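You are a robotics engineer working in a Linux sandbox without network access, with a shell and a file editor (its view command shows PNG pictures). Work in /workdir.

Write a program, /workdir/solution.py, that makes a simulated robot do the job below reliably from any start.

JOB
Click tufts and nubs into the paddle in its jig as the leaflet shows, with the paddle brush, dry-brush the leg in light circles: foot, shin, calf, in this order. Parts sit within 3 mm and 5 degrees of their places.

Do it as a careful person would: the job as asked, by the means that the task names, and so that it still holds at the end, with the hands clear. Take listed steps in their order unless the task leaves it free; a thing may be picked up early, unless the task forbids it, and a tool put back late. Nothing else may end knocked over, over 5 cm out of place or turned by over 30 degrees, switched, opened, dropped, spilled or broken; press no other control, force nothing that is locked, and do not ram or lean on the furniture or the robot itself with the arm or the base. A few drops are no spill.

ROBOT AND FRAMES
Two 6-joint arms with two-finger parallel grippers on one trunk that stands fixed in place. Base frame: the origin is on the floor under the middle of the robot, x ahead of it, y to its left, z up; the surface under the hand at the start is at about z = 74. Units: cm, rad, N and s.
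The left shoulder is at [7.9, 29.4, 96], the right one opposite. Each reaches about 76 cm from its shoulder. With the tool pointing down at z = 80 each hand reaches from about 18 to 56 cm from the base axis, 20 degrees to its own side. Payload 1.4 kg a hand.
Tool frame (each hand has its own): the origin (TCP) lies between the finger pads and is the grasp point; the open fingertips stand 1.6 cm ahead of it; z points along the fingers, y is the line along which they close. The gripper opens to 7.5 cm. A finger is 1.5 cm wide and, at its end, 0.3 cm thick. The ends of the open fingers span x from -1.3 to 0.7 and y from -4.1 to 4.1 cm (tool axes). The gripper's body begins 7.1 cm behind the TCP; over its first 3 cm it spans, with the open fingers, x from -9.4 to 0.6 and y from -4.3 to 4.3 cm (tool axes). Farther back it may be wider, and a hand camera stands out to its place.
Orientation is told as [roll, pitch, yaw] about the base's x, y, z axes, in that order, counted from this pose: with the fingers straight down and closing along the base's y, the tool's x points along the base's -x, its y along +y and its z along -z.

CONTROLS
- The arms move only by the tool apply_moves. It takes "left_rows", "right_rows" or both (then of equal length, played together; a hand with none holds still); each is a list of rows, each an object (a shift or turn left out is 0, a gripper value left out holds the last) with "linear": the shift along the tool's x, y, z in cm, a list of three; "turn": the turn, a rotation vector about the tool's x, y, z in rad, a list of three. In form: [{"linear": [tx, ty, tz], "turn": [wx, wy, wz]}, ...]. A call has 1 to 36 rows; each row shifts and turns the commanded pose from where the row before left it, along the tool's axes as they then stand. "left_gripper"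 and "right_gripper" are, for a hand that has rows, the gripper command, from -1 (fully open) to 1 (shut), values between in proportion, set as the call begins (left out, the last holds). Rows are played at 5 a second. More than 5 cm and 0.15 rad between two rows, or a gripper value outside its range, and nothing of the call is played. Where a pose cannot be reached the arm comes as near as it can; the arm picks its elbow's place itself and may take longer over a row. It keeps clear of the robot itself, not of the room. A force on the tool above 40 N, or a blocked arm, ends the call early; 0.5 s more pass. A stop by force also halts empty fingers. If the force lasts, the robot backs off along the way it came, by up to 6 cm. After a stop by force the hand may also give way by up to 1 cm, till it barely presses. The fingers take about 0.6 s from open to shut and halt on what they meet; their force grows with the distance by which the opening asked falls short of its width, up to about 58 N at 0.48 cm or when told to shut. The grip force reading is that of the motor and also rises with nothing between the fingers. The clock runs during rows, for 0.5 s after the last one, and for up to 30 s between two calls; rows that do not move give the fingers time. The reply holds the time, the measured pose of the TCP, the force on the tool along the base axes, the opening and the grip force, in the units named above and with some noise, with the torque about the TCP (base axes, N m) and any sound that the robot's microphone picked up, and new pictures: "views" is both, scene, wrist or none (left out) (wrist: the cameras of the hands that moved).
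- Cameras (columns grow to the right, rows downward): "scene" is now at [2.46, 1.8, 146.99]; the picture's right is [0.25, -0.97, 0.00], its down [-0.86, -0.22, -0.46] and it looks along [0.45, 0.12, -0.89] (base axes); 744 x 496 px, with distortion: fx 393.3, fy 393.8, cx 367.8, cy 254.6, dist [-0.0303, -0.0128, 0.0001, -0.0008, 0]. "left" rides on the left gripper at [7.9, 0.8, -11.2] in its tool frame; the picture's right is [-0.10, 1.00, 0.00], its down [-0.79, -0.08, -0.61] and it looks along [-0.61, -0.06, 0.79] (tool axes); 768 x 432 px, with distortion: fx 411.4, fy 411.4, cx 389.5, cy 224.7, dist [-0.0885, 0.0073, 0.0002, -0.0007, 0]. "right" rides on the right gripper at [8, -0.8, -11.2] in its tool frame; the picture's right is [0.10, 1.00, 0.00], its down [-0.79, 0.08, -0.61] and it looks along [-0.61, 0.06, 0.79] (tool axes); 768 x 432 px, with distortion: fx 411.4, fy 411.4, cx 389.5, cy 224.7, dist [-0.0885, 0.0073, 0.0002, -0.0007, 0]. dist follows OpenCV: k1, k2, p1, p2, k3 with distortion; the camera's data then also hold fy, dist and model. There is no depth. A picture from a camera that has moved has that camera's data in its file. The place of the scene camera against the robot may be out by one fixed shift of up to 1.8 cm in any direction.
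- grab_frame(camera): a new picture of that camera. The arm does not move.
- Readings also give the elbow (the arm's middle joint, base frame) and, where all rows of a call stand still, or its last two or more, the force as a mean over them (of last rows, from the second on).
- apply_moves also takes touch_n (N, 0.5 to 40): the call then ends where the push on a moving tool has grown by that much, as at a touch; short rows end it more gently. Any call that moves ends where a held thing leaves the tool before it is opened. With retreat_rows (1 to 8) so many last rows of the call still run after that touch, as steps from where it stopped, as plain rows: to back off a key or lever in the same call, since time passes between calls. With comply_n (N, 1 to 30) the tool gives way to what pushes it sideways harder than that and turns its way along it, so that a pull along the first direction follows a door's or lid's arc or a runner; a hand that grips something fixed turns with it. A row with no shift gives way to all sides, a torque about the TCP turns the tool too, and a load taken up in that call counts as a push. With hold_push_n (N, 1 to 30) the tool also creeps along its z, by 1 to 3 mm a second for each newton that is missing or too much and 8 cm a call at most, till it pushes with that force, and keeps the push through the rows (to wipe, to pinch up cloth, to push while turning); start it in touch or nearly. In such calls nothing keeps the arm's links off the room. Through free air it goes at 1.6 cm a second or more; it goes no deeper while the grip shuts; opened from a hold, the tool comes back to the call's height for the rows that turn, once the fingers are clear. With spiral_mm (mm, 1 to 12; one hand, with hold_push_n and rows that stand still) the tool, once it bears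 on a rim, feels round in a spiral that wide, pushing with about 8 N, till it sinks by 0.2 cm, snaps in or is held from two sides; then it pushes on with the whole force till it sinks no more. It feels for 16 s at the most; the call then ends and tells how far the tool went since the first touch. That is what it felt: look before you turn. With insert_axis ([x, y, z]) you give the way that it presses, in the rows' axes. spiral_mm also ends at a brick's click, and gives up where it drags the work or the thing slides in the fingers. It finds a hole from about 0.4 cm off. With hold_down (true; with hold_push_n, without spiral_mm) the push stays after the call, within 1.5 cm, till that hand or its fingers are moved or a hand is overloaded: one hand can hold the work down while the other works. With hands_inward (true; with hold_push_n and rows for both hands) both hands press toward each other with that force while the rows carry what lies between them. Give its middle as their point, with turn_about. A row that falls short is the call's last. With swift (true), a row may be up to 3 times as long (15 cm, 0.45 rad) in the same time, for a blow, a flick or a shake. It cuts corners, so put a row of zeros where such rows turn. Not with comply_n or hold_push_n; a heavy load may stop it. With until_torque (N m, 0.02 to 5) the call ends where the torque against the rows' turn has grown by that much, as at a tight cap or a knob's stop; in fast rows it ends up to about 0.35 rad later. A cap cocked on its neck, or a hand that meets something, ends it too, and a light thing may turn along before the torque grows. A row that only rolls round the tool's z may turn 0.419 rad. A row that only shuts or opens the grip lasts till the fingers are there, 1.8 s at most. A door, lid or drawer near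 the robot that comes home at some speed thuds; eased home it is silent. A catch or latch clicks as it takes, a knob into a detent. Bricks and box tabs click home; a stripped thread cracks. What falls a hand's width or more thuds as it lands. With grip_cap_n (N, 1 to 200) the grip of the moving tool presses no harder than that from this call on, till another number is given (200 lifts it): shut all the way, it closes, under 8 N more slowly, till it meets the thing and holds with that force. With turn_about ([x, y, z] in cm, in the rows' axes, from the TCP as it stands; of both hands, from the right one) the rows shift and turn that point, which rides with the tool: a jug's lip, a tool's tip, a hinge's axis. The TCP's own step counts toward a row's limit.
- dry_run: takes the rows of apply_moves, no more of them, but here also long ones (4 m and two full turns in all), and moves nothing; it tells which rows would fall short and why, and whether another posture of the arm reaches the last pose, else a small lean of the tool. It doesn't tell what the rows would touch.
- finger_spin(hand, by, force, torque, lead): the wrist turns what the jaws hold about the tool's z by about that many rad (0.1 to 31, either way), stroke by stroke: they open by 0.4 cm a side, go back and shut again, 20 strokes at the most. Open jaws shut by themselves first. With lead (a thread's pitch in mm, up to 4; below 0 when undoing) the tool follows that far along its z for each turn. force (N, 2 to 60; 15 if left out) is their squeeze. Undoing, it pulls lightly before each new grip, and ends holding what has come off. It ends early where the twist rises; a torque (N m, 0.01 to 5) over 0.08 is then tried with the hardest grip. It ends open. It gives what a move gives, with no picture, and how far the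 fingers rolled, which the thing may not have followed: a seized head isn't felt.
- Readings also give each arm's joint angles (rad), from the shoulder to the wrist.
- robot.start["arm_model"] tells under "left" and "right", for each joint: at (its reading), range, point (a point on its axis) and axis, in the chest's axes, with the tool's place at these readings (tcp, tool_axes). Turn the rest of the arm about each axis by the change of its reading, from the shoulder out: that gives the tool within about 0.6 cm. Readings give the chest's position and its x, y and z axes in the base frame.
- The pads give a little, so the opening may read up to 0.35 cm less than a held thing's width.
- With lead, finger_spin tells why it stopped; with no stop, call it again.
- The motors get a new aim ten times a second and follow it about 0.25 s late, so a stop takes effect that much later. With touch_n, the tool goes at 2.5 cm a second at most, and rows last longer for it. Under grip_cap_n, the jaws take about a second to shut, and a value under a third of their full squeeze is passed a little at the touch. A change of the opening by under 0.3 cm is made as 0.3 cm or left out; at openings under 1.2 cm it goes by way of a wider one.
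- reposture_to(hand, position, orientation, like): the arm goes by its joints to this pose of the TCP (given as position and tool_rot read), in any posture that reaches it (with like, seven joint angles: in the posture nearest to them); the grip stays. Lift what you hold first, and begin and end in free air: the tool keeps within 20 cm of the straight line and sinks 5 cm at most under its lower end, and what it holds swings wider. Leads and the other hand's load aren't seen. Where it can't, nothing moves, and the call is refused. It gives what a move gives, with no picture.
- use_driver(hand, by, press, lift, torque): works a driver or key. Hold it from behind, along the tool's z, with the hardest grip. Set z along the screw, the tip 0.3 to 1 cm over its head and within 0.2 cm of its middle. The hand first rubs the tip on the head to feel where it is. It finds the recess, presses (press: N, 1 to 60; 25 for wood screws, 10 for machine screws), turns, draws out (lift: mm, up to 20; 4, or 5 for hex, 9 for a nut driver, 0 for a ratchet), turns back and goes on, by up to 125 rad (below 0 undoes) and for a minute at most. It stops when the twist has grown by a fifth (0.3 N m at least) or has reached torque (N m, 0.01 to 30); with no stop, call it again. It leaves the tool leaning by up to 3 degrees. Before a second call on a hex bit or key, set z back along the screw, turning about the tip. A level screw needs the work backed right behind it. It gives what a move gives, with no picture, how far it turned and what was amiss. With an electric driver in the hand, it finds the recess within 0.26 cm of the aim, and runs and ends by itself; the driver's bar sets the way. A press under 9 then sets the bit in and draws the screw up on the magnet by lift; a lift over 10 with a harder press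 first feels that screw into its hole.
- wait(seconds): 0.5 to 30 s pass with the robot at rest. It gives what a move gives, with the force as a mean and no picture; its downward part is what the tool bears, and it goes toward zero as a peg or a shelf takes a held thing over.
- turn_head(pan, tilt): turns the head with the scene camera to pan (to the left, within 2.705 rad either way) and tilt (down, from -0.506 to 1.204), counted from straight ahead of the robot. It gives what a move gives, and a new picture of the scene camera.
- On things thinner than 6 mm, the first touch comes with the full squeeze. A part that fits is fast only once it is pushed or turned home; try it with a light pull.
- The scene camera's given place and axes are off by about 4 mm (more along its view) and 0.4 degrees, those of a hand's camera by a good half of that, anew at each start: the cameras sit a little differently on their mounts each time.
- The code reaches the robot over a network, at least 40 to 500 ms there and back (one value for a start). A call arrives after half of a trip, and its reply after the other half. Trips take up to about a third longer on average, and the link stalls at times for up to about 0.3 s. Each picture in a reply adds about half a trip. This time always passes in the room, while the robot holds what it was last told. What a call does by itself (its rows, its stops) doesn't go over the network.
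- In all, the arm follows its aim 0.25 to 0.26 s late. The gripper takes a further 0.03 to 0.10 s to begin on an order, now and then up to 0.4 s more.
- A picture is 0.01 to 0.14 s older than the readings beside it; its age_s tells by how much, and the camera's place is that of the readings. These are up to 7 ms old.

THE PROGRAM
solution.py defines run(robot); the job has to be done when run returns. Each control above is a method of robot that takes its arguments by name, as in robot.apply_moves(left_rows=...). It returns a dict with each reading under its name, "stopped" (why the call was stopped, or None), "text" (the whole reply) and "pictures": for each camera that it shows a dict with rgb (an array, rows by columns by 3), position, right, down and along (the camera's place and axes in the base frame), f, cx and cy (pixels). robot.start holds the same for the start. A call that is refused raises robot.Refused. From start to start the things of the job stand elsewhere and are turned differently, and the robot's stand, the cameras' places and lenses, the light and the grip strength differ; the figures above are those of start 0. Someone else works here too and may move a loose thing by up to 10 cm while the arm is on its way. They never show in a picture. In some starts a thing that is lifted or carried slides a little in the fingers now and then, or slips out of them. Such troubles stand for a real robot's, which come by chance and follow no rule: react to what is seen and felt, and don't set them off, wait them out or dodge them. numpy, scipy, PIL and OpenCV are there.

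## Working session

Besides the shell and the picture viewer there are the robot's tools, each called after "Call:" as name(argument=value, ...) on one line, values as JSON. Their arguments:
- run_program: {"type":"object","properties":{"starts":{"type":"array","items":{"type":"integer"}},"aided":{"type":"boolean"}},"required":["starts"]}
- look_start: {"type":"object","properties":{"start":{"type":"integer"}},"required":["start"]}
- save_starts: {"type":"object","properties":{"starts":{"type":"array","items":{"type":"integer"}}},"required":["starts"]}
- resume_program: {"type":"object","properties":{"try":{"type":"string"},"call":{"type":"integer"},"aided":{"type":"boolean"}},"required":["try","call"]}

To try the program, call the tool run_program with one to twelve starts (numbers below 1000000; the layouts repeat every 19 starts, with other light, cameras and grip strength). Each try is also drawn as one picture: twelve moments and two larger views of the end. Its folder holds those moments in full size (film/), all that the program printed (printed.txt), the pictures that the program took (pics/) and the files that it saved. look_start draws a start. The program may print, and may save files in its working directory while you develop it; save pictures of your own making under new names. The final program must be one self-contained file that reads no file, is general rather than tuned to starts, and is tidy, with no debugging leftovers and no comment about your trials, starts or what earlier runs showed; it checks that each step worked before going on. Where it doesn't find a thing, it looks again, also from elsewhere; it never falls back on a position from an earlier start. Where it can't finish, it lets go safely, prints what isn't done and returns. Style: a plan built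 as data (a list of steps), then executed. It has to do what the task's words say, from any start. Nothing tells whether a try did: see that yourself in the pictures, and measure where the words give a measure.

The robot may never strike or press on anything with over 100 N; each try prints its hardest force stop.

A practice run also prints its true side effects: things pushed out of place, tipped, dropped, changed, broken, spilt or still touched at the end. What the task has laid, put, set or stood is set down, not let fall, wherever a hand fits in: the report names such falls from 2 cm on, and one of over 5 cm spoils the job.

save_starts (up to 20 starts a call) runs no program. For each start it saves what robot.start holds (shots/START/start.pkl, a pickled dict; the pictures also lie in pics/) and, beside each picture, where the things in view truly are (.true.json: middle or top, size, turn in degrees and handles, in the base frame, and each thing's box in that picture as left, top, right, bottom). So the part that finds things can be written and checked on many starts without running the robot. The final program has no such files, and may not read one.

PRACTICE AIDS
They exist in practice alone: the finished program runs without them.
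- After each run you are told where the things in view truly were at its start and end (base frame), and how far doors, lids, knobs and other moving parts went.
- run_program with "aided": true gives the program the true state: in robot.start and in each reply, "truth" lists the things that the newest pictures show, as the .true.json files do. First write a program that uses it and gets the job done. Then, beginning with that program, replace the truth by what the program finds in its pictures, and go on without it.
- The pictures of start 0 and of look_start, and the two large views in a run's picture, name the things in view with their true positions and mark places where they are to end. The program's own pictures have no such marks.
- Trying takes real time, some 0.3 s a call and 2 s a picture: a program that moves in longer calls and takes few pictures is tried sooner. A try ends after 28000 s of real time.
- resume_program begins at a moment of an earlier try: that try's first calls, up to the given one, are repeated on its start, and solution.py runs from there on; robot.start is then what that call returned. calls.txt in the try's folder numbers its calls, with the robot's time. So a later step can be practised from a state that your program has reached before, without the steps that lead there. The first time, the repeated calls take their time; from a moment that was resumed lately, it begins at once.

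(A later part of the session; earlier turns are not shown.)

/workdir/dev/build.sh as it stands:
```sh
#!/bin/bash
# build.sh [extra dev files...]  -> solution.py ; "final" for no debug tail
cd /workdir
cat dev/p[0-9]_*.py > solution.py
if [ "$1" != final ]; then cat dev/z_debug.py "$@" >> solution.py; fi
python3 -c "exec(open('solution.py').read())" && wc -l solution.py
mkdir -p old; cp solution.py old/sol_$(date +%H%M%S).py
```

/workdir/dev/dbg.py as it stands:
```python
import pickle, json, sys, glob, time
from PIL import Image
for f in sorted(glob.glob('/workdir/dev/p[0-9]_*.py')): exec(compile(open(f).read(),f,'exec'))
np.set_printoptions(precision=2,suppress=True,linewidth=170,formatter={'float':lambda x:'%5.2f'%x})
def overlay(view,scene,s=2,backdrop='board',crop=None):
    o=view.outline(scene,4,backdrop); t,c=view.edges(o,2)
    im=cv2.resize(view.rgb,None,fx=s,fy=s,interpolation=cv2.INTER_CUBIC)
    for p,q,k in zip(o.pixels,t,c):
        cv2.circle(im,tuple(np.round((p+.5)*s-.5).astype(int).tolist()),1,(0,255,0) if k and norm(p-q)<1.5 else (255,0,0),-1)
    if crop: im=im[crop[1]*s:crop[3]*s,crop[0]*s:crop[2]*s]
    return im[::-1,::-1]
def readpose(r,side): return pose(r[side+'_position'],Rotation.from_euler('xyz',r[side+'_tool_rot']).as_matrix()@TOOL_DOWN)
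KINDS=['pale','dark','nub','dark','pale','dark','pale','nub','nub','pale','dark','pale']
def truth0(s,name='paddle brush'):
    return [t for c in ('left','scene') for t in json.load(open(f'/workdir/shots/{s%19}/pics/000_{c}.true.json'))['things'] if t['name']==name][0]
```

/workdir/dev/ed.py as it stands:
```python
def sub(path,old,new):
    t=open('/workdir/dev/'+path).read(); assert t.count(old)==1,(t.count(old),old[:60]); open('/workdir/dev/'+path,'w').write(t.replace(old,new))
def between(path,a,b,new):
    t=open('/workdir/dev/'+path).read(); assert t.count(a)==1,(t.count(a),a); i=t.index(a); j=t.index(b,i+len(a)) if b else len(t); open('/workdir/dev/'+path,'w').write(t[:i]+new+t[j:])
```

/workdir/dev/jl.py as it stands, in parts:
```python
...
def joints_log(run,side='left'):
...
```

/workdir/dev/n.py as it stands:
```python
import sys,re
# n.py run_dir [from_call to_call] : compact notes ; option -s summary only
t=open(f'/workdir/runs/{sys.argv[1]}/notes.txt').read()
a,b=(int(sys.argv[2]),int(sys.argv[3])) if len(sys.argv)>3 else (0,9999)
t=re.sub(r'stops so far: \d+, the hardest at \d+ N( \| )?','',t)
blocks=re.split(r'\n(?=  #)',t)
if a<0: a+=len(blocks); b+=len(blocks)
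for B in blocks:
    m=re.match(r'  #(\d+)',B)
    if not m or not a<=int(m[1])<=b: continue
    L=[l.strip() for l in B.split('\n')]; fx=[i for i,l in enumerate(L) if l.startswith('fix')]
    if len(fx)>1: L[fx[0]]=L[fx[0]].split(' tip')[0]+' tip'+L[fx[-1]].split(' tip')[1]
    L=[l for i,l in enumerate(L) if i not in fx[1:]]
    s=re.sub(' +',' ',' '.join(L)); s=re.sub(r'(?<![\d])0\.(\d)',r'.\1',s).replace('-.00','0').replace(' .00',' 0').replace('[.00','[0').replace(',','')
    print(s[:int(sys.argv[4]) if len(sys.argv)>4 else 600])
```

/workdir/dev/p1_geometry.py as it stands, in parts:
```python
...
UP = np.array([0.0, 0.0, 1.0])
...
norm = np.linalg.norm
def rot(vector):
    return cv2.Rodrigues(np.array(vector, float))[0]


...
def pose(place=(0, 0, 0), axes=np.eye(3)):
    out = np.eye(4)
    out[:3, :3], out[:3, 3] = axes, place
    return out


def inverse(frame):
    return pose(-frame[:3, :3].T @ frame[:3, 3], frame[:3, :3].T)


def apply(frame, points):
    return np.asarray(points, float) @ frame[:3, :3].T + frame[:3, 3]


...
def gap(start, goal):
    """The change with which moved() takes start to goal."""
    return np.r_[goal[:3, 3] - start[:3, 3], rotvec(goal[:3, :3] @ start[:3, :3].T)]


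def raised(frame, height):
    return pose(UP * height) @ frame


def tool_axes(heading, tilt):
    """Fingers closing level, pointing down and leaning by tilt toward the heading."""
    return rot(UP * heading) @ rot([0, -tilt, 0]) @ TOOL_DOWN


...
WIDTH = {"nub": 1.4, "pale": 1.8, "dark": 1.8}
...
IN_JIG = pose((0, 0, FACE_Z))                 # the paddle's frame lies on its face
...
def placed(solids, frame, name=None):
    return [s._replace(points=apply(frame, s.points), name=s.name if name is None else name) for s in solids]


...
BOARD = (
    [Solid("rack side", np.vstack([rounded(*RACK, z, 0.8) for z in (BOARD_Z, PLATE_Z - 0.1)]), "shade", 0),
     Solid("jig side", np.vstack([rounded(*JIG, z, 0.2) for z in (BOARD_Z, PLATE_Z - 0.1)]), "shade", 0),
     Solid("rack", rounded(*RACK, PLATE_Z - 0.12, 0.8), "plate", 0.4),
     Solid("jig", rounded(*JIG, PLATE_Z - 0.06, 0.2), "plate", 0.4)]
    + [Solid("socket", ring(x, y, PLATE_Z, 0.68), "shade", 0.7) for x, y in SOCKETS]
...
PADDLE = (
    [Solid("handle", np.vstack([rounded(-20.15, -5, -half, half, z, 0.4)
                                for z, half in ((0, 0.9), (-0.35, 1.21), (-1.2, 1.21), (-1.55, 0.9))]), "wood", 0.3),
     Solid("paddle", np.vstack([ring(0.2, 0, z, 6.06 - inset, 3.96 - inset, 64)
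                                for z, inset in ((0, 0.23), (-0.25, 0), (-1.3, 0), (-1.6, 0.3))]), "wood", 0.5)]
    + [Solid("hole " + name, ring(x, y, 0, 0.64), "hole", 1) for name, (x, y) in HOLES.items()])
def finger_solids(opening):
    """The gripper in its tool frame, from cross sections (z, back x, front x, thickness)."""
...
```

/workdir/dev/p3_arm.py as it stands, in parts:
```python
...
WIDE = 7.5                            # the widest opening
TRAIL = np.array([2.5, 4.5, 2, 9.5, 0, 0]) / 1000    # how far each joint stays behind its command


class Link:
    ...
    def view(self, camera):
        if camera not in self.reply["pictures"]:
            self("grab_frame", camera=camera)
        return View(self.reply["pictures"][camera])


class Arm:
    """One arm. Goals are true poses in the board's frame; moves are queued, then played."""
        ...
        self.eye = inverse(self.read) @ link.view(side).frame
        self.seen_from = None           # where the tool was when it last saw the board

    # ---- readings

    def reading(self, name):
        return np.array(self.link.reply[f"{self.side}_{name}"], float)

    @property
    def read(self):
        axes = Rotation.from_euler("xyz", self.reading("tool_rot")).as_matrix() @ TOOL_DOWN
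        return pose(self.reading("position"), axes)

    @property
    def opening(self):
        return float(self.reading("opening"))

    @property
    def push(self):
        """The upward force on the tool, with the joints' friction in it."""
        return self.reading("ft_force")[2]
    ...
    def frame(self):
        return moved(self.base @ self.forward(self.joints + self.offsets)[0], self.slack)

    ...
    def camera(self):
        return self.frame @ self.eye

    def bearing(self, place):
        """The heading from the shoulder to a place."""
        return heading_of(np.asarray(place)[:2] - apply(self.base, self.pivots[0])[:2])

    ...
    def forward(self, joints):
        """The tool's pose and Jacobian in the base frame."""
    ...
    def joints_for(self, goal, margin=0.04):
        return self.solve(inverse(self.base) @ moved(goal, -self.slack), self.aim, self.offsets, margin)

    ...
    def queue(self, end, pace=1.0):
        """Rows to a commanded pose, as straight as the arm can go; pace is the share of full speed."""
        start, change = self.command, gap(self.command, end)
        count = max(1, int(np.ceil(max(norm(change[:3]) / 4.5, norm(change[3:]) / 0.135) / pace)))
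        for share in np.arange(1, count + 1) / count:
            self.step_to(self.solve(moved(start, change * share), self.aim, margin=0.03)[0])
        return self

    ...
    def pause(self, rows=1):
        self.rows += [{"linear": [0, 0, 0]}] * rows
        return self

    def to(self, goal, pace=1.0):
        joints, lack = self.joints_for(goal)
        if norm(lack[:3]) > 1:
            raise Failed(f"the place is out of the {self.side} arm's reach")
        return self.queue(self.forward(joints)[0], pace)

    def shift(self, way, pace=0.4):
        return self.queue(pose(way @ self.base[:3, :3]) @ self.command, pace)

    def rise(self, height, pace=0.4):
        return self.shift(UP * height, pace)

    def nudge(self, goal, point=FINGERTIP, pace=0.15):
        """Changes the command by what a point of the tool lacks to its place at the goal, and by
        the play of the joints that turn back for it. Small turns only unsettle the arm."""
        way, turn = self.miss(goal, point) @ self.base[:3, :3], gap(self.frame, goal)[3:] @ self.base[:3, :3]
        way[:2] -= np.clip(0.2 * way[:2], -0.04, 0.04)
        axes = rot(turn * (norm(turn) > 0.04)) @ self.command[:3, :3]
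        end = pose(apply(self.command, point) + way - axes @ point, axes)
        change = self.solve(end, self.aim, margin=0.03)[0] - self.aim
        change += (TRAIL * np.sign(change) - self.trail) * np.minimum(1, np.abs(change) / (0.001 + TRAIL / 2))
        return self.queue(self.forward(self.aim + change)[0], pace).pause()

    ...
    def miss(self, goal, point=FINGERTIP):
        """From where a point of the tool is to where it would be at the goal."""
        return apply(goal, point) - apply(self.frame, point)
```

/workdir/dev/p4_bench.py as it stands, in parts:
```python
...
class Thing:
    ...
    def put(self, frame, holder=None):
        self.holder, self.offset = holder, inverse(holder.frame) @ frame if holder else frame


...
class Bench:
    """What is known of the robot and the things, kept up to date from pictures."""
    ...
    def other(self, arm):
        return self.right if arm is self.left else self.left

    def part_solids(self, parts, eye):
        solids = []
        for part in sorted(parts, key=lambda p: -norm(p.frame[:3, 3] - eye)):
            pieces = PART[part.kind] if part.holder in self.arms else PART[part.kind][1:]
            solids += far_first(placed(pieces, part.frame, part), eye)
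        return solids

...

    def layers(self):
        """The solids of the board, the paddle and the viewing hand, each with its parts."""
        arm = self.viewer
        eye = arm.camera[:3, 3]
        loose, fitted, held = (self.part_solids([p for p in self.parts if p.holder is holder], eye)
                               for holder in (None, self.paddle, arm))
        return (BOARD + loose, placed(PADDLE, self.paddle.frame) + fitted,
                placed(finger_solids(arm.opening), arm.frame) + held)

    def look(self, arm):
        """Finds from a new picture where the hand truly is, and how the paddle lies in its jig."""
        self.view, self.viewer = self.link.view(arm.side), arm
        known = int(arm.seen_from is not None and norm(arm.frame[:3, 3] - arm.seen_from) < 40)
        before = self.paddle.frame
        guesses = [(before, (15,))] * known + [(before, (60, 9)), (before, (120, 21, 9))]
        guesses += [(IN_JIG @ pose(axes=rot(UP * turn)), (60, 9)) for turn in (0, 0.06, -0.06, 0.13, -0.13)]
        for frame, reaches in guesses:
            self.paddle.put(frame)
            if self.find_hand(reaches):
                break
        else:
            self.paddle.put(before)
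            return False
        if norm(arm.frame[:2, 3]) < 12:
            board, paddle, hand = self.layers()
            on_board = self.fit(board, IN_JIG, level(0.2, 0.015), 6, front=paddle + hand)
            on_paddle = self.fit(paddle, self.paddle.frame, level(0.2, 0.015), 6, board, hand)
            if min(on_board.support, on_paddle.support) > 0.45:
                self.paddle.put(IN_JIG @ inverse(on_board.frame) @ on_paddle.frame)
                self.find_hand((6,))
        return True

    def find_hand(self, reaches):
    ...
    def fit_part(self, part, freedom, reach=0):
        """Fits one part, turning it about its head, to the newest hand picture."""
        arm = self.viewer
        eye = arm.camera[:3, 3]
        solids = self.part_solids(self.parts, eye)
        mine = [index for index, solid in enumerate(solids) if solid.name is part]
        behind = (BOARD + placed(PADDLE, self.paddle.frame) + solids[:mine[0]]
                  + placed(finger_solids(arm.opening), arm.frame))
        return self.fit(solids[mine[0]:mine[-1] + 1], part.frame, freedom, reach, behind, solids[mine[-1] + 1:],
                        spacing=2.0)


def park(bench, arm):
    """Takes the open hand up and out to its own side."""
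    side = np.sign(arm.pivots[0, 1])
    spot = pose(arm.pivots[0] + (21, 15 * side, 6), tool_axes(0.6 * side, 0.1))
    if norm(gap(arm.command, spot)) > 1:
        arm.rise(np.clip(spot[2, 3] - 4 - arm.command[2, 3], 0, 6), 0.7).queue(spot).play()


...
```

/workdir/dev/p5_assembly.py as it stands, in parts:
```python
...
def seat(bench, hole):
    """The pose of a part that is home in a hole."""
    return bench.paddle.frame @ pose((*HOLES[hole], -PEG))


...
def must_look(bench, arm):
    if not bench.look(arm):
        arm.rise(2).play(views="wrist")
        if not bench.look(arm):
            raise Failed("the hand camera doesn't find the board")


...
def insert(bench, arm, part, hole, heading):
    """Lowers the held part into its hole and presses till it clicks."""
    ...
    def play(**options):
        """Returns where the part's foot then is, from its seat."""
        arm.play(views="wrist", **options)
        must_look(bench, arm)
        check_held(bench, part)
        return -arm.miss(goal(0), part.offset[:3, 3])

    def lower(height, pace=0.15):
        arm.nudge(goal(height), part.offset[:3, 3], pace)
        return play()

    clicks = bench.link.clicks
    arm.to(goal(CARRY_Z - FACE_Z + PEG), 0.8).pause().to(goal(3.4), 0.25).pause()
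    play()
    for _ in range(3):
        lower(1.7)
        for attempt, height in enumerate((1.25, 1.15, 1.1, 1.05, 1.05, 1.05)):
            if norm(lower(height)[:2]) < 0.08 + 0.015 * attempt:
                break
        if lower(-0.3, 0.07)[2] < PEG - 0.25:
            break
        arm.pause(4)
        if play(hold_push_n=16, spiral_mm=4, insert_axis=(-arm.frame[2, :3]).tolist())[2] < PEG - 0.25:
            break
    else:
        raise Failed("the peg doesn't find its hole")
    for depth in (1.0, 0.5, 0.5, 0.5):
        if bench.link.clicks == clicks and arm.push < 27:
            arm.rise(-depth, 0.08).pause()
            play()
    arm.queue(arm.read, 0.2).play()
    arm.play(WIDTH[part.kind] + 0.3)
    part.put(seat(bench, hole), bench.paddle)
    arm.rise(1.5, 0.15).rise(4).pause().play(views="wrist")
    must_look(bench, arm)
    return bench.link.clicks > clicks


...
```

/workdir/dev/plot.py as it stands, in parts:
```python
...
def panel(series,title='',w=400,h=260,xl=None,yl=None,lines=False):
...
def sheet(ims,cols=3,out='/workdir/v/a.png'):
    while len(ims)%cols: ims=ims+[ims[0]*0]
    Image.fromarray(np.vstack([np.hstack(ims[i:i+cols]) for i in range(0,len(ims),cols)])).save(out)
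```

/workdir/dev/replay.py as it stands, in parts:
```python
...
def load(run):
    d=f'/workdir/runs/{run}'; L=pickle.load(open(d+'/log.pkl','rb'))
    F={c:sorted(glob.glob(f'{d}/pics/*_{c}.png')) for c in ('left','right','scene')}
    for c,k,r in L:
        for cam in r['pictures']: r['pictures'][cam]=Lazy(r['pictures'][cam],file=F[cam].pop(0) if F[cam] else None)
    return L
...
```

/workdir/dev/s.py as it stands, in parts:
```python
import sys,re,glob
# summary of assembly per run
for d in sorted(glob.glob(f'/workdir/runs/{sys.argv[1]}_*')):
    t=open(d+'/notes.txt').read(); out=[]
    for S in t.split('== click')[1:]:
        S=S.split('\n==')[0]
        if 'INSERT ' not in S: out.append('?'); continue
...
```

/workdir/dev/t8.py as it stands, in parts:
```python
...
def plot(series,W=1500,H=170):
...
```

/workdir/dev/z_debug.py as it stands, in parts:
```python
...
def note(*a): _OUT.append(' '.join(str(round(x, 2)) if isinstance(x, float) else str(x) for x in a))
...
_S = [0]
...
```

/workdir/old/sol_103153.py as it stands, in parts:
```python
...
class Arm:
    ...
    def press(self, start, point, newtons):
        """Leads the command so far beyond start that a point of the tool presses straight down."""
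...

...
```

```bash
cd /workdir; python3 dev/n.py 009_start31 61 68 200; python3 dev/n.py 009_start35 130 139 330;  python3 dev/replay.py 3 1.7 270,90,520,290 009_start31:62,63,65 009_start35:131,132,136
```

```text
#61 p52 t129.2 L2 open 1.58 F[-.1 -.1 1.7] fix [-.01 -.01 .02] [-.02 -.06 .02] tip [4.00 -1.94 81.17] sup .96 part dark .94 [0 0 0 .01 .07 -.05] paddle [.26 -.07 -.67] miss [.01 .11 -1.30]
#62 p53 t130.5 L2 open 1.58 F[-2.2 .4 1.6] fix [0 0 -.01] [0 -.05 .01] tip [3.98 -1.83 80.95] sup .96 part dark .89 [0 -.01 0 -.13 .01 -.02] paddle [.27 -.07 -.73] miss [.03 .01 -1.08]
#63 p54 t132.6 L6 open 1.58 F[.8 -.8 8.1] fix [.04 -.02 .07] [-.04 -.01 .03] tip [4.00 -1.80 79.94] sup .97 part dark .51 [.01 -.01 .01 -.21 -.10 .02] paddle [.27 -.06 -.75] miss [.01 -.01 -.08]
#64 p55 t134.3 L4 open 1.58 F[-3.5 .6 20.5] fix [.03 .04 .23] [-.22 -.28 -.07] tip [4.00 -1.80 79.89] sup .97 part dark .55 [.11 .02 .09 -.06 -.09 -.02] paddle [.29 -.05 -.71] miss [-.10 -.01 -.12]
#65 p56 t135.8 L3 open 1.58 F[-4.6 .8 27.2] fix [0 -.08 .11] [-.22 -.35 -.02] tip [4.03 -1.80 79.87] sup .96 part dark .47 [0 0 0 .21 .05 -.04] paddle [.32 -.05 -.72] miss [-.11 0 -.10]
#66 p56 t137.1 L2 open 1.58 F[-.9 -.3 6.9]
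#67 p56 t138.5 L1 open 2.10 F[.4 -.5 1.5]
#68 p57 t140.6 L7 open 2.10 F[.3 -.4 -1.9] fix [-.17 -.08 -.64] [1.26 .75 .07] tip [3.98 -1.71 84.38] sup .93 INSERTED False == click a dark part into the first left hole PICK left dark [-14.30 -28.00
#130 p111 t272.3 L2 open 1.61 F[-1.2 .3 1.9] fix [-.03 -.27 -.01] [.03 .03 -.29] tip [2.23 2.43 81.34] sup .81 part pale .63 [0 .03 0 .46 -.01 -.06] paddle [.47 -.03 .31] miss [.04 .07 -1.27]
#131 p112 t273.6 L2 open 1.61 F[.6 -.6 2.3] fix [.01 -.02 0] [0 -.02 .01] tip [2.25 2.43 81.27] sup .79 part pale .7 [0 .01 0 .38 -.01 -.06] paddle [.46 -.03 .35] miss [.01 .05 -1.20]
#132 p113 t275.7 L6 open 1.60 F[-9.0 1.3 15.0] fix [-.08 -.01 .27] [.17 -.25 .65] tip [2.54 2.48 80.86] sup .8 part pale .61 [-.02 0 -.05 .17 0 .01] paddle [.51 -.02 -.34] miss [-.23 -.01 -.73]
#133 p114 t284.0 L4 open 1.60 F[-6.5 1.1 5.3] the left tool went since the first touch: [-.2 .08 -.66] | stopped in row 4 (left hand): it sank and bears again or is held from two sides; the commanded pose is now the measured one fix [-.14 .30 -.19] [.09 -.07 4.07] tip [2.49 2.61 80.29] sup .71 part pale .52 [-.01 -.01 -.02 -.13 
#134 p115 t285.6 L4 open 1.60 F[-17.0 1.3 21.7] fix [-.06 -.18 .26] [.21 -.34 .52] tip [2.51 2.59 80.25] sup .69 part pale .48 [0 -.01 -.01 0 0 .02] paddle [.51 -.02 -.34] miss [-.51 -.18 -.06]
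#135 p116 t287.1 L3 open 1.60 F[-19.5 2.3 26.0] fix [-.02 0 .10] [.15 -.10 .42] tip [2.64 2.60 80.26] sup .71 part pale .52 [.01 -.01 .02 -.06 -.01 -.02] paddle [.51 -.02 -.34] miss [-.68 -.20 -.09]
#136 p117 t288.6 L3 open 1.60 F[-23.4 1.3 30.1] fix [.10 -.07 .49] [.06 -.54 .37] tip [2.66 2.60 80.26] sup .71 part pale .27 [.02 -.01 .05 .01 0 -.02] paddle [.51 -.02 -.34] miss [-.73 -.22 -.09]
#137 p117 t289.9 L2 open 1.60 F[-17.1 2.2 16.9]
#138 p117 t291.2 L1 open 2.11 F[-.7 .1 2.7]
#139 p118 t293.3 L7 open 2.11 F[.3 .3 -2.5] fix [.05 .04 -1.03] [-.58 .90 .21] tip [2.87 2.59 84.11] sup .61 INSERTED False == click a pale part into the fourth right hole PICK left pale [-14.30 -11.50 75.90] [-.52 .28 .80 -.35]
```

View /workdir/v/a.png

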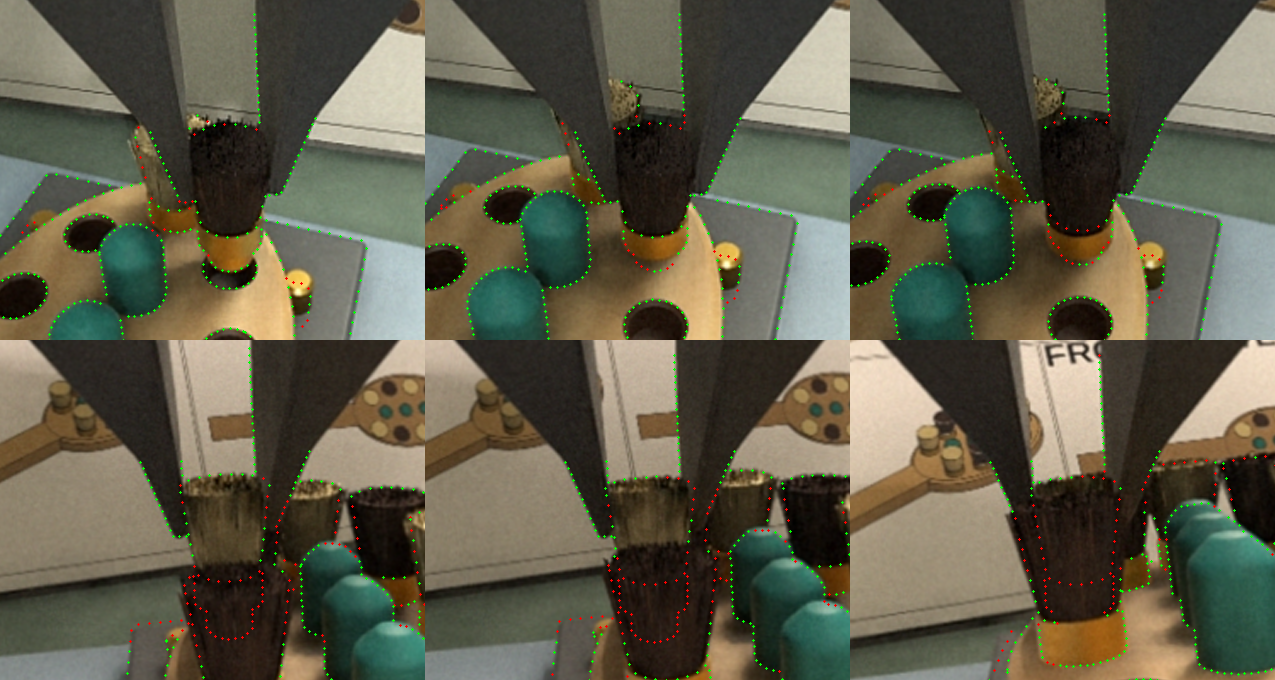

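```bash
cd /workdir; cat > dev/an15.py <<'E'
import sys; sys.argv=sys.argv[:1]; sys.path.insert(0,'dev')
exec(open('/workdir/dev/jl.py').read())
from plot import *
S=[[] for j in range(6)]
for s in (21,31,34,35):
    A,O=joints_log(f'009_start{s}'); rows=[]
    for o in O:
        J=A.forward(o['q'])[1]; o['tau']=J.T@np.r_[o['F']/100,o['r']['left_torque']]
    for p,o in zip(O,O[1:]):
        if len(o['path'])<8 and 'measured' not in o['r']['text']: rows.append(np.r_[(o['qc']-o['q'])-(p['qc']-p['q']),-(o['tau']-p['tau'])])
    rows=np.array(rows)
    print(s,[round(np.polyfit(rows[:,6+j],rows[:,j],1)[0]**-1,1) for j in range(6)],[round(np.polyfit(rows[:,j],rows[:,6+j],1)[0],1) for j in range(6)])
    for j in range(6): S[j].append((rows[:,j],rows[:,6+j]))
sheet([panel(S[j],f'J{j+1} torque vs lag') for j in range(6)])
E
python3 dev/an15.py
```

```text
21 [np.float64(-1302080.8), np.float64(560.9), np.float64(5521.7), np.float64(-243.1), np.float64(-1565.4), np.float64(385.8)] [np.float64(-0.1), np.float64(113.7), np.float64(6.1), np.float64(-35.2), np.float64(-3.5), np.float64(3.7)]
31 [np.float64(-8826.4), np.float64(453.7), np.float64(522.3), np.float64(252.6), np.float64(-4291.2), np.float64(76.8)] [np.float64(-6.4), np.float64(284.7), np.float64(72.5), np.float64(7.6), np.float64(-0.9), np.float64(4.4)]
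34 [np.float64(-8225.0), np.float64(596.2), np.float64(428.4), np.float64(-518.7), np.float64(-361.4), np.float64(161.1)] [np.float64(-6.7), np.float64(108.6), np.float64(50.4), np.float64(-6.8), np.float64(-6.0), np.float64(3.2)]
35 [np.float64(2485.9), np.float64(548.3), np.float64(857.8), np.float64(-763.5), np.float64(384.0), np.float64(126.1)] [np.float64(45.6), np.float64(213.7), np.float64(39.7), np.float64(-7.6), np.float64(4.2), np.float64(3.2)]
```

View /workdir/v/a.png

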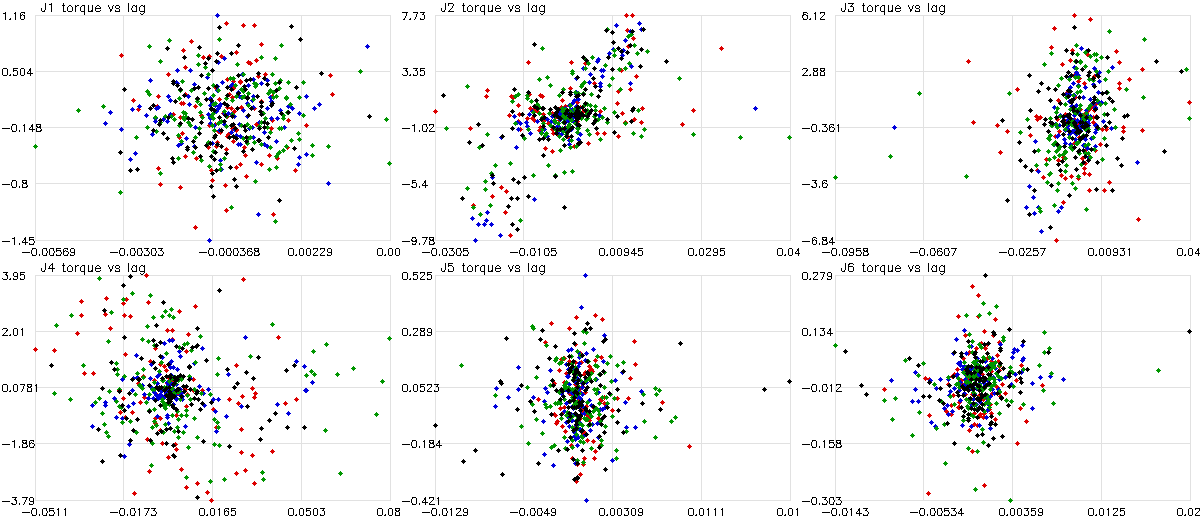

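```bash
cd /workdir; cat > dev/an16.py <<'E'
import sys; a=sys.argv[1:]; sys.argv=sys.argv[:1]
exec(open('/workdir/dev/jl.py').read())
for run,lo,hi in zip(a[::3],a[1::3],a[2::3]):
    A,O=joints_log(run)
    for o in O:
        if int(lo)<=o['i']<=int(hi):
            J=A.forward(o['q'])[1]; Rr=rot(UP*o['q'][0])
            print(o['i'],'lag',np.round((o['qc']-o['q'])[1:4]*1000),'q',np.round(o['q'][1:4],3).tolist(),'F',(Rr@o['F'])[[0,2]],'My %.2f'%(Rr@o['r']['left_torque'])[1],'JtF',-(J[:3].T@o['F'])[1:4]/100,'e',(Rr@(o['read'][:3,3]-o['cmd'][:3,3]))[[0,2]])
    print((Rr@J[:3,1:4])[[0,2]])
E
python3 dev/an16.py 009_start35 131 138 009_start31 62 67
```

```text
131 lag [ 2.00 -1.00 -14.00] q [0.715, 1.628, 0.13] F [ 0.70  2.30] My 0.06 JtF [ 1.26  1.00  0.41] e [-0.29 -0.10]
132 lag [15.00  6.00 -22.00] q [0.733, 1.636, 0.092] F [-9.09 15.00] My 0.19 JtF [ 6.23  1.80 -0.20] e [-0.00  0.70]
133 lag [ 0.00  0.00  0.00] q [0.711, 1.779, -0.14] F [-6.59  5.30] My -0.09 JtF [ 1.65 -0.58 -0.57] e [ 0.00  0.00]
134 lag [14.00 10.00 -25.00] q [0.721, 1.775, -0.144] F [-16.92 21.70] My 0.08 JtF [ 8.31  1.17 -0.37] e [ 0.05  0.70]
135 lag [21.00 10.00 -23.00] q [0.727, 1.777, -0.161] F [-19.57 26.00] My -0.01 JtF [10.08  1.66 -0.23] e [ 0.20  1.10]
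136 lag [23.00  4.00 -20.00] q [0.737, 1.784, -0.179] F [-23.19 30.10] My -0.15 JtF [11.44  1.57 -0.37] e [ 0.10  1.11]
137 lag [12.00  5.00 -9.00] q [0.725, 1.78, -0.17] F [-17.19 16.90] My -0.44 JtF [ 5.87 -0.48 -0.99] e [ 0.17  0.64]
138 lag [-1.00  3.00 -14.00] q [0.738, 1.781, -0.164] F [-0.71  2.70] My 0.03 JtF [ 1.25  0.63  0.23] e [-0.21 -0.14]
[[-16.68 -36.21 -19.79]
 [-50.53 -32.77 -13.62]]
62 lag [ 2.00  9.00 -15.00] q [0.865, 1.206, 0.917] F [-2.21  1.60] My 0.02 JtF [ 0.41 -0.29 -0.53] e [-0.07  0.32]
63 lag [10.00  8.00 -22.00] q [0.876, 1.229, 0.882] F [ 1.02  8.10] My -0.02 JtF [ 3.78  2.31  0.28] e [-0.13  0.63]
64 lag [22.00 16.00 -42.00] q [0.879, 1.236, 0.873] F [-3.50 20.50] My -0.12 JtF [ 8.65  3.90 -0.78] e [-0.15  1.35]
65 lag [29.00 19.00 -51.00] q [0.879, 1.24, 0.868] F [-4.60 27.20] My -0.20 JtF [11.47  5.17 -1.02] e [-0.18  1.73]
66 lag [ 8.00 -0.00  0.00] q [0.871, 1.24, 0.867] F [-0.74  6.90] My -0.14 JtF [ 2.99  1.47 -0.14] e [ 0.13  0.36]
67 lag [ 8.00 -5.00  2.00] q [0.871, 1.246, 0.866] F [ 0.55  1.50] My 0.01 JtF [ 0.75  0.54  0.14] e [-0.00  0.22]
[[-15.10 -32.09 -24.50]
 [-44.77 -24.56 -0.51]]
```

```bash
cd /workdir
python3 - <<'E'
import sys; sys.path.insert(0,'dev'); from ed import *
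f='p3_arm.py'
sub(f,'''behind its command
''','''behind its command
GIVE = 0.01 / np.array([270, 270, 270, 28, 28, 28])  # how far each joint gives, rad per N cm
''')
sub(f,'''    def nudge(self''','''    def press(self, force, pace=0.15):
        """Adds a force to what the tool exerts on something that stays where it is."""
        jacobian = self.forward(self.joints + self.offsets)[1]
        return self.queue(self.forward(self.aim + GIVE * (force @ self.base[:3, :3] @ jacobian[:3]))[0], pace)

    def nudge(self''')
f='p5_assembly.py'
sub(f,'lower(-0.3, 0.07)','lower(-0.2, 0.07)')
between(f,'    for depth in (1.0, 0.5, 0.5, 0.5):','    part.put(seat(','''    for _ in range(3):
        at_rest = arm.read
        for force, wiggle in ((14, 0), (5, 3), (4, 5)):
            if bench.link.clicks == clicks:
                arm.press(-UP * np.clip(30 - arm.push, 0, force), 0.08)
                for way in np.array([(1, 0, 0), (-2, 0, 0), (1, 1, 0), (0, -2, 0), (0, 1, 0)])[:5 * wiggle]:
                    arm.press(wiggle * way, 0.3)
                arm.pause()
                play()
        arm.queue(at_rest, 0.3).play()
        arm.play(WIDTH[part.kind] + 0.3)
        if bench.link.clicks > clicks:
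            break
        arm.pause(2).play(0)
''')
f='p4_bench.py'
between(f,'    def layers(self):','    def look(self','''    def brush_solids(self, eye):
        fitted = self.part_solids([p for p in self.parts if p.holder is self.paddle], eye)
        if apply(inverse(self.paddle.frame), eye)[2] > 0:
            return placed(PADDLE, self.paddle.frame) + fitted
        return fitted + placed(PADDLE[:2], self.paddle.frame)

    def layers(self):
        """The solids of the board, of the paddle if it lies there, and of the viewing hand."""
        arm = self.viewer
        eye = arm.camera[:3, 3]
        loose, held = (self.part_solids([p for p in self.parts if p.holder is holder], eye) for holder in (None, arm))
        brush, hand = self.brush_solids(eye), arm.fingers + held
        return (BOARD + loose, [], brush + hand) if self.paddle.holder else (BOARD + loose, brush, hand)

''')
sub(f,'''        behind = (BOARD + placed(PADDLE, self.paddle.frame) + solids[:mine[0]]
                  + placed(finger_solids(arm.opening), arm.frame))
''','''        behind = BOARD + placed(PADDLE, self.paddle.frame) + solids[:mine[0]] + arm.fingers
''')
between(f,'        known = int(','        if norm(arm.frame[:2, 3]) < 12:','''        known = int(arm.seen_from is not None and norm(arm.frame[:3, 3] - arm.seen_from) < 40)
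        found = any(self.find_hand(reaches) for reaches in [(15,)] * known + [(60, 9), (120, 21, 9)])
        if self.paddle.holder:
            return found
        if not found:
            before = self.paddle.frame
            for turn in (0, 0.06, -0.06, 0.13, -0.13):
                self.paddle.put(IN_JIG @ pose(axes=rot(UP * turn)))
                if self.find_hand((60, 9)):
                    break
            else:
                self.paddle.put(before)
                return False
''')
sub('p3_arm.py','''    def bearing(self''','''    @property
    def fingers(self):
        return placed(finger_solids(self.opening), self.frame)

    def bearing(self''')
open('dev/p6_brush.py','w').write('''# ---------------------------------------------------------------- handling the brush

HANDLE_Z = -0.8                       # the handle's middle, from the paddle's face
LEAN = 0.2                            # the left hand's lean on the handle


def rolled(angle):
    """A roll of the brush about its handle."""
    return pose(UP * HANDLE_Z) @ pose(axes=rot([angle, 0, 0])) @ pose(-UP * HANDLE_Z)


FACE_GRIP = pose((-12.4, 0, HANDLE_Z + 0.15), tool_axes(0, LEAN))
BACK_GRIP = rolled(np.pi) @ pose((-9.5, 0, HANDLE_Z + 0.15), tool_axes(0, LEAN))
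END_GRIP = rolled(np.pi / 2) @ pose((-18.2, 0, HANDLE_Z - 0.4), tool_axes(0, np.pi / 2))


def meeting_place(bench):
    """The brush's pose, bristles up, at which the hands pass it to each other."""
    heading = rot(UP * 0.9)
    shoulder = bench.right.base @ pose(bench.right.pivots[0] * (1, 1, 0), heading)
    return shoulder @ pose((70, 0, 92 - shoulder[2, 3]))


def find_brush(bench, arm, reaches=(45, 9)):
    """Corrects from a hand's picture where the held brush is."""
    bench.view, bench.viewer = bench.link.view(arm.side), arm
    brush = bench.paddle
    solids = bench.brush_solids(arm.camera[:3, 3])
    hands = bench.other(arm).fingers + arm.fingers
    middle = start = brush.frame @ pose((-10, 0, HANDLE_Z))
    for reach in reaches:
        fit = bench.fit(placed(solids, middle @ inverse(start)), middle, (0.5, 0.03), reach, front=hands, backdrop="plate")
        middle = fit.frame
    if fit.support > 0.5:
        brush.put(middle @ inverse(start) @ brush.frame, brush.holder)
    return fit.support > 0.5


''')
open('dev/e6.py','w').write('''
def tr(b):
    for t in b.link.reply.get('truth',[]):
        if t['name']=='paddle brush': note('      TRUTH',t['centre'],t['yaw'],t['tilt'],'mine',apply(inverse(b.left.base)@b.paddle.frame,(-7.0,0,-.8))); break
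def leg_views(b):
    L=b.left; park(b,b.right)
    for place,head,tilt in (((-16,8,88),0.3,0.3),((-14,22,92),0.3,0.15),((-14,34,92),0.1,0.15),((-12,18,83),0,0.6),((-12,29,83),0,0.6),((-12,40,83),0,0.6),((-7,14,84),1.3,0.5),((-7,28,90),1.45,0.1),((-7,36,88),-1.1,0.3),((-7,22,88),-1.4,0.2)):
        L.to(pose(place,tool_axes(head,tilt)),0.8).pause().play(views='wrist')
    park(b,L); b.link('turn_head',pan=0.8,tilt=1.0)
def flip(b):
    L,R=b.left,b.right; P=b.paddle
    goal=P.frame@FACE_GRIP
    L.to(raised(goal,7)).pause().play(views='wrist'); must_look(b,L)
    L.to(raised(goal,2.5),0.4).pause().play(5,views='wrist'); must_look(b,L)
    L.nudge(goal).play(views='wrist'); must_look(b,L); L.miss(goal)
    L.pause(2).play(0,views='wrist'); must_look(b,L); P.put(P.frame,L); tr(b)
    L.rise(2,0.15).rise(3).pause().play(views='wrist'); note(b.look(L),find_brush(b,L,(9,)),_S[0]); tr(b)
    M=meeting_place(b)
    L.rise(5).to(M@inverse(P.offset),0.6).pause().play(views='both'); note(find_brush(b,L,(9,)),_S[0]); tr(b)
    def aside(g): return pose(-M[:3,1]*10-M[:3,0]*4)@g
    g=M@END_GRIP
    R.to(pose(-M[:3,1]*25-M[:3,0]*8+UP*4)@M@rolled(-np.pi/2)@END_GRIP).to(aside(g)).pause().play(views='both')
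    for sign,grip in ((1,BACK_GRIP),(-1,FACE_GRIP)):
        g=P.frame@END_GRIP
        R.to(pose(-M[:3,0]*4.5)@g,0.4).pause().play(views='both'); note(find_brush(b,R),_S[0],gap(g,P.frame@END_GRIP)); tr(b)
        R.nudge(P.frame@END_GRIP,pace=0.3).play(views='both'); note(find_brush(b,R),_S[0]); R.miss(P.frame@END_GRIP); b.link.view('left')
        R.pause(2).play(0,views='wrist'); note(find_brush(b,R),_S[0]); P.put(P.frame,R); tr(b)
        L.play(6); L.shift(UP*6+M[:3,0]*2).pause().play(views='both'); note(find_brush(b,L),_S[0]); tr(b)
        end=M@rolled(-np.pi) if sign>0 else M
        R.to(M@rolled(-np.pi/2)@inverse(P.offset),0.8).to(end@inverse(P.offset),0.8).pause().play(views='both'); tr(b)
        g=P.frame@grip
        L.to(raised(g,4),0.4).pause().play(views='wrist'); note(find_brush(b,L),_S[0],gap(g,P.frame@grip))
        for _ in range(2): L.nudge(P.frame@grip,pace=0.3).play(views='wrist'); note(find_brush(b,L),_S[0]); L.miss(P.frame@grip)
        L.pause(2).play(0,views='wrist'); note(find_brush(b,L),_S[0]); P.put(P.frame,L); tr(b)
        R.play(7.5); R.to(aside(R.frame),0.5).play(views='both'); note(find_brush(b,L),_S[0]); tr(b)
        if sign>0:
            L.to(pose((-7,29,86))@rolled(np.pi)@inverse(P.offset),0.6).pause().play(views='both'); note(find_brush(b,L),_S[0]); tr(b)
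            L.to(end@inverse(P.offset),0.6).pause().play()
    L.to(raised(IN_JIG,10)@inverse(P.offset),0.6).to(raised(IN_JIG,4)@inverse(P.offset),0.4).pause().play(views='wrist'); note(b.look(L),find_brush(b,L),_S[0]); tr(b)
    for h in (2,1.5,-0.1):
        L.nudge(raised(IN_JIG,h)@inverse(P.offset),P.offset[:3,3]).play(views='wrist'); note(b.look(L),find_brush(b,L),_S[0],gap(IN_JIG,P.frame)); tr(b)
    L.play(5); P.put(IN_JIG); L.rise(6).play(views='both'); tr(b)
PLAN=PLAN[:3]+[('leg',leg_views,()),('flip',flip,())]
''')
E
dev/build.sh dev/e6.py
cat > dev/t9.py <<'E'
exec(open('dev/dbg.py').read())
class R: start=pickle.load(open('shots/0/start.pkl','rb'))
b=Bench(R)
for a in b.arms: a.base=pose((-46.4,-15.3,0))
L,R=b.arms; M=meeting_place(b)
def show(a,g,n): 
    q,l=a.joints_for(g); a.to(g); print(n,q,l,len(a.rows)); a.rows=[]
for a in b.arms:
    s=np.sign(a.pivots[0,1]); a.queue(pose(a.pivots[0] + (21, 15 * s, 6), tool_axes(0.6 * s, 0.1)))
for place,head,tilt in (((-16,8,88),0.3,0.3),((-14,22,92),0.3,0.15),((-14,34,92),0.1,0.15),((-12,18,83),0,0.6),((-12,29,83),0,0.6),((-12,40,83),0,0.6),((-7,14,84),1.3,0.5),((-7,28,90),1.45,0.1),((-7,36,88),-1.1,0.3),((-7,22,88),-1.4,0.2)): show(L,pose(place,tool_axes(head,tilt)),'v')
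show(L,IN_JIG@FACE_GRIP,'jig'); show(L,M@FACE_GRIP,'Lface'); show(L,raised(M@rolled(np.pi)@BACK_GRIP,6),'Lback+6'); show(L,M@rolled(np.pi)@BACK_GRIP,'Lback')
show(R,pose(-M[:3,1]*25-M[:3,0]*8+UP*4)@M@rolled(-np.pi/2)@END_GRIP,'pre'); show(R,pose(-M[:3,1]*10-M[:3,0]*4)@M@END_GRIP,'aside'); show(R,pose(-M[:3,0]*4.5)@M@END_GRIP,'back')
for a in (0,-1,-2): show(R,M@rolled(a*np.pi/2)@END_GRIP,'R')
E
python3 dev/t9.py
```

```text
1077 solution.py
v [ 0.28 -0.09  2.31  0.67  1.73  0.56] [ 0.00 -0.00  0.00  0.00  0.00 -0.00] 12
v [-0.27  0.06  1.99  0.94  1.57  0.03] [ 0.00  0.00  0.00 -0.00  0.00 -0.00] 4
v [-0.60  0.25  1.76  0.99  1.50 -0.50] [ 0.00  0.00  0.00 -0.00  0.00 -0.00] 3
v [-0.15 -0.07  2.62 -0.00  1.49 -0.12] [ 0.00  0.00  0.00  0.00  0.00  0.00] 5
v [-0.56  0.08  2.45  0.08  1.26 -0.48] [ 0.00  0.00  0.00 -0.00  0.00 -0.00] 3
v [-0.84  0.33  2.12  0.26  1.14 -0.75] [ 0.00  0.00  0.00 -0.00  0.00 -0.00] 3
v [ 0.14  0.33  2.02  0.72  2.07  1.43] [-0.00  0.00 -0.00 -0.00 -0.00 -0.00] 10
v [-0.44  0.41  1.64  1.04  1.66  1.00] [ 0.00  0.00  0.00 -0.00  0.00 -0.00] 4
v [-0.59  0.54  1.52  1.12  1.27 -1.69] [ 0.00 -0.00 -0.00  0.00  0.00 -0.00] 19
v [-0.19  0.32  1.83  0.99  1.37 -1.59] [ 0.00  0.00  0.00 -0.00  0.00 -0.00] 4
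jig [ 0.47  0.44  2.15  0.37  1.66  0.46] [ 0.00 -0.00  0.00  0.00  0.00 -0.00] 11
Lface [ 0.37  0.46  1.50  1.12  1.76  1.26] [ 0.00 -0.00  0.00  0.00  0.00  0.00] 7
Lback+6 [ 0.30  0.49  1.22  1.36  1.76  1.19] [ 0.00 -0.00  0.00  0.00  0.00  0.00] 2
Lback [ 0.30  0.49  1.45  1.12  1.76  1.19] [ 0.00 -0.00  0.00  0.00  0.00  0.00] 2
pre [ 0.16  0.49  2.25 -1.17  0.83  0.00] [ 0.00  0.00  0.00  0.00  0.00  0.00] 23
aside [ 0.48  0.72  2.36 -1.50  1.14  1.56] [-0.02 -0.01 -0.02  0.01 -0.01 -0.00] 12
back [ 0.77  0.63  2.51 -1.50  1.43  1.56] [-0.05 -0.04 -0.09  0.06 -0.04 -0.01] 3
R [ 0.79  0.76  2.31 -1.50  1.46  1.57] [ 0.00  0.00 -0.00  0.00 -0.00  0.00] 1
R [ 0.90  0.59  2.34 -1.36  1.57  0.00] [ 0.00  0.00 -0.00  0.00 -0.00 -0.00] 12
R [ 1.01  0.76  2.31 -1.50  1.68 -1.57] [ 0.00  0.00 -0.00  0.00 -0.00  0.00] 12
```

```bash
cd /workdir; python3 - <<'E'
import sys; sys.path.insert(0,'dev'); from ed import *
sub('p6_brush.py','''    return shoulder @ pose((70, 0, 92 - shoulder[2, 3]))''','''    return shoulder @ pose((70, 0, 90 - shoulder[2, 3]), rot([0, 0.3, 0])) @ rolled(-0.25)''')
sub('e6.py','L.shift(UP*6+M[:3,0]*2)','L.shift(M[:3,2]*6)')
sub('e6.py','L.to(raised(g,4),0.4)','L.to(pose(M[:3,2]*4)@g,0.4)')
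sub('t9.py','raised(M@rolled(np.pi)@BACK_GRIP,6)','pose(M[:3,2]*6)@M@rolled(np.pi)@BACK_GRIP')
E
python3 dev/t9.py | tail -9; dev/build.sh dev/e6.py
```

```text
Lface [ 0.20  0.35  1.66  0.96  1.38  1.18] [-0.00 -0.00 -0.00 -0.00 -0.00  0.00] 8
Lback+6 [ 0.08  0.38  1.43  1.18  1.36  1.05] [ 0.00  0.00  0.00  0.00  0.00 -0.00] 2
Lback [ 0.13  0.41  1.61  0.96  1.37  1.11] [ 0.00 -0.00  0.00  0.00  0.00 -0.00] 2
pre [ 0.27  0.21  1.75 -0.02  0.97 -0.46] [ 0.00 -0.00  0.00 -0.00  0.00  0.00] 23
aside [ 0.52  0.27  2.18 -0.56  1.21  1.20] [ 0.00  0.00 -0.00  0.00 -0.00 -0.00] 12
back [ 0.78  0.22  2.37 -0.72  1.46  1.29] [ 0.00  0.00  0.00 -0.00  0.00  0.00] 3
R [ 0.80  0.39  2.20 -0.72  1.47  1.29] [ 0.00  0.00  0.00 -0.00  0.00  0.00] 2
R [ 0.93  0.34  2.14 -0.60  1.60 -0.24] [-0.00 -0.00 -0.00  0.00 -0.00  0.00] 12
R [ 1.01  0.43  2.25 -0.81  1.67 -1.79] [ 0.00 -0.00 -0.00  0.00 -0.00  0.00] 12
1077 solution.py
```

Call:
run_program(starts=[0,15], aided=true)

```text
start 0: the program ran to its end; ended at 161 s after 63 calls; force stops 0; side effects: none; picture: runs/010_start0/film.png
truly, at the start (base frame, cm): massage nub middle [32.0, -7.2, 77.2], turned -90.0 degrees; massage nub middle [39.5, -12.7, 77.2], turned -90.0 degrees; massage nub middle [47.0, 3.8, 77.2], turned -90.0 degrees; pale bristle tuft middle [32.0, 3.8, 77.5], turned -90.0 degrees; dark bristle tuft middle [39.5, -1.7, 77.5], turned -90.0 degrees; pale bristle tuft middle [47.0, -12.7, 77.5], turned -90.0 degrees; dark bristle tuft middle [32.0, -12.7, 77.5], turned -90.0 degrees; pale bristle tuft middle [39.5, -7.2, 77.5], turned -90.0 degrees; dark bristle tuft middle [47.0, -7.2, 77.5], turned -90.0 degrees; pale bristle tuft middle [47.0, -1.7, 77.5], turned -90.0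 degrees; dark bristle tuft middle [32.0, -1.7, 77.5], turned -90.0 degrees; pale bristle tuft middle [39.5, 3.8, 77.5], turned -90.0 degrees; paddle brush middle [39.3, 15.3, 77.4], turned -90.0 degrees; practice leg middle [39.5, 44.3, 77.3], turned -90.0 degrees; brush work board middle [39.5, 23.8, 75.7], turned -90.0 degrees; purple face cloth middle [30.3, -36.5, 76.8], its own corners [[32.5, -25.3, 74.3], [36.1, -37.0, 74.5], [26.8, -48.0, 74.3], [36.6, -34.8, 78.6]], 21% lying open
truly, at the end (base frame, cm): massage nub middle [32.0, -7.2, 77.2], turned -90.0 degrees; massage nub middle [39.5, -12.7, 77.2], turned -90.0 degrees; massage nub middle [47.0, 3.8, 77.2], turned -90.0 degrees; pale bristle tuft middle [32.0, 3.8, 77.5], turned -90.0 degrees; dark bristle tuft middle [39.5, -1.7, 77.5], turned -90.0 degrees; pale bristle tuft middle [47.0, -12.7, 77.5], turned -90.0 degrees; dark bristle tuft middle [32.0, -12.7, 77.5], turned -90.0 degrees; pale bristle tuft middle [39.5, -7.2, 77.5], turned -90.0 degrees; dark bristle tuft middle [47.0, -7.2, 77.5], turned -90.0 degrees; pale bristle tuft middle [47.0, -1.7, 77.5], turned -90.0 degrees; dark bristle tuft middle [32.0, -1.7, 77.5], turned -90.0 degrees; pale bristle tuft middle [39.5, 3.8, 77.5], turned -90.0 degrees; paddle brush middle [39.2, 15.4, 77.4], turned -89.0 degrees; practice leg middle [39.5, 44.3, 77.3], turned -90.0 degrees; brush work board middle [39.5, 23.8, 75.7], turned -90.0 degrees; leaflet middle [72.0, 14.3, 87.3], turned -78.0 degrees
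Done.

start 15: the program ran to its end; ended at 18 s after 8 calls; force stops 0; side effects: none; picture: runs/010_start15/film.png
truly, at the start (base frame, cm): massage nub middle [37.0, -7.2, 77.2], turned -90.0 degrees; massage nub middle [44.5, -12.7, 77.2], turned -90.0 degrees; massage nub middle [52.0, 3.8, 77.2], turned -90.0 degrees; pale bristle tuft middle [37.0, 3.8, 77.5], turned -90.0 degrees; dark bristle tuft middle [44.5, -1.7, 77.5], turned -90.0 degrees; pale bristle tuft middle [52.0, -12.7, 77.5], turned -90.0 degrees; dark bristle tuft middle [37.0, -12.7, 77.5], turned -90.0 degrees; pale bristle tuft middle [44.5, -7.2, 77.5], turned -90.0 degrees; dark bristle tuft middle [52.0, -7.2, 77.5], turned -90.0 degrees; pale bristle tuft middle [52.0, -1.7, 77.5], turned -90.0 degrees; dark bristle tuft middle [37.0, -1.7, 77.5], turned -90.0 degrees; pale bristle tuft middle [44.5, 3.8, 77.5], turned -90.0 degrees; paddle brush middle [44.3, 15.3, 77.4], turned -90.0 degrees; practice leg middle [44.5, 44.3, 77.3], turned -90.0 degrees; brush work board middle [44.5, 23.8, 75.7], turned -90.0 degrees; purple face cloth middle [35.2, -36.6, 76.8], its own corners [[37.5, -25.3, 74.3], [41.1, -37.0, 74.5], [31.8, -48.0, 74.3], [41.6, -34.8, 78.6]], 21% lying open
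truly, at the end (base frame, cm): massage nub middle [37.0, -7.2, 77.2], turned -90.0 degrees; massage nub middle [44.5, -12.7, 77.2], turned -90.0 degrees; massage nub middle [52.0, 3.8, 77.2], turned -90.0 degrees; pale bristle tuft middle [37.0, 3.8, 77.5], turned -90.0 degrees; dark bristle tuft middle [44.5, -1.7, 77.5], turned -90.0 degrees; pale bristle tuft middle [52.0, -12.7, 77.5], turned -90.0 degrees; dark bristle tuft middle [37.0, -12.7, 77.5], turned -90.0 degrees; pale bristle tuft middle [44.5, -7.2, 77.5], turned -90.0 degrees; dark bristle tuft middle [52.0, -7.2, 77.5], turned -90.0 degrees; pale bristle tuft middle [52.0, -1.7, 77.5], turned -90.0 degrees; dark bristle tuft middle [37.0, -1.7, 77.5], turned -90.0 degrees; pale bristle tuft middle [44.5, 3.8, 77.5], turned -90.0 degrees; paddle brush middle [44.3, 15.3, 77.4], turned -90.0 degrees; practice leg middle [44.5, 44.3, 77.3], turned -90.0 degrees; brush work board middle [44.5, 23.8, 75.7], turned -90.0 degrees; purple face cloth middle [35.2, -36.6, 76.8], its own corners [[37.5, -25.3, 74.3], [41.1, -37.0, 74.5], [31.8, -48.0, 74.3], [41.6, -34.8, 78.6]], 21% lying open
Could not check the left hand against the board: the hand camera doesn't find the board.
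Not done: check the left hand against the board; leg; flip.
```

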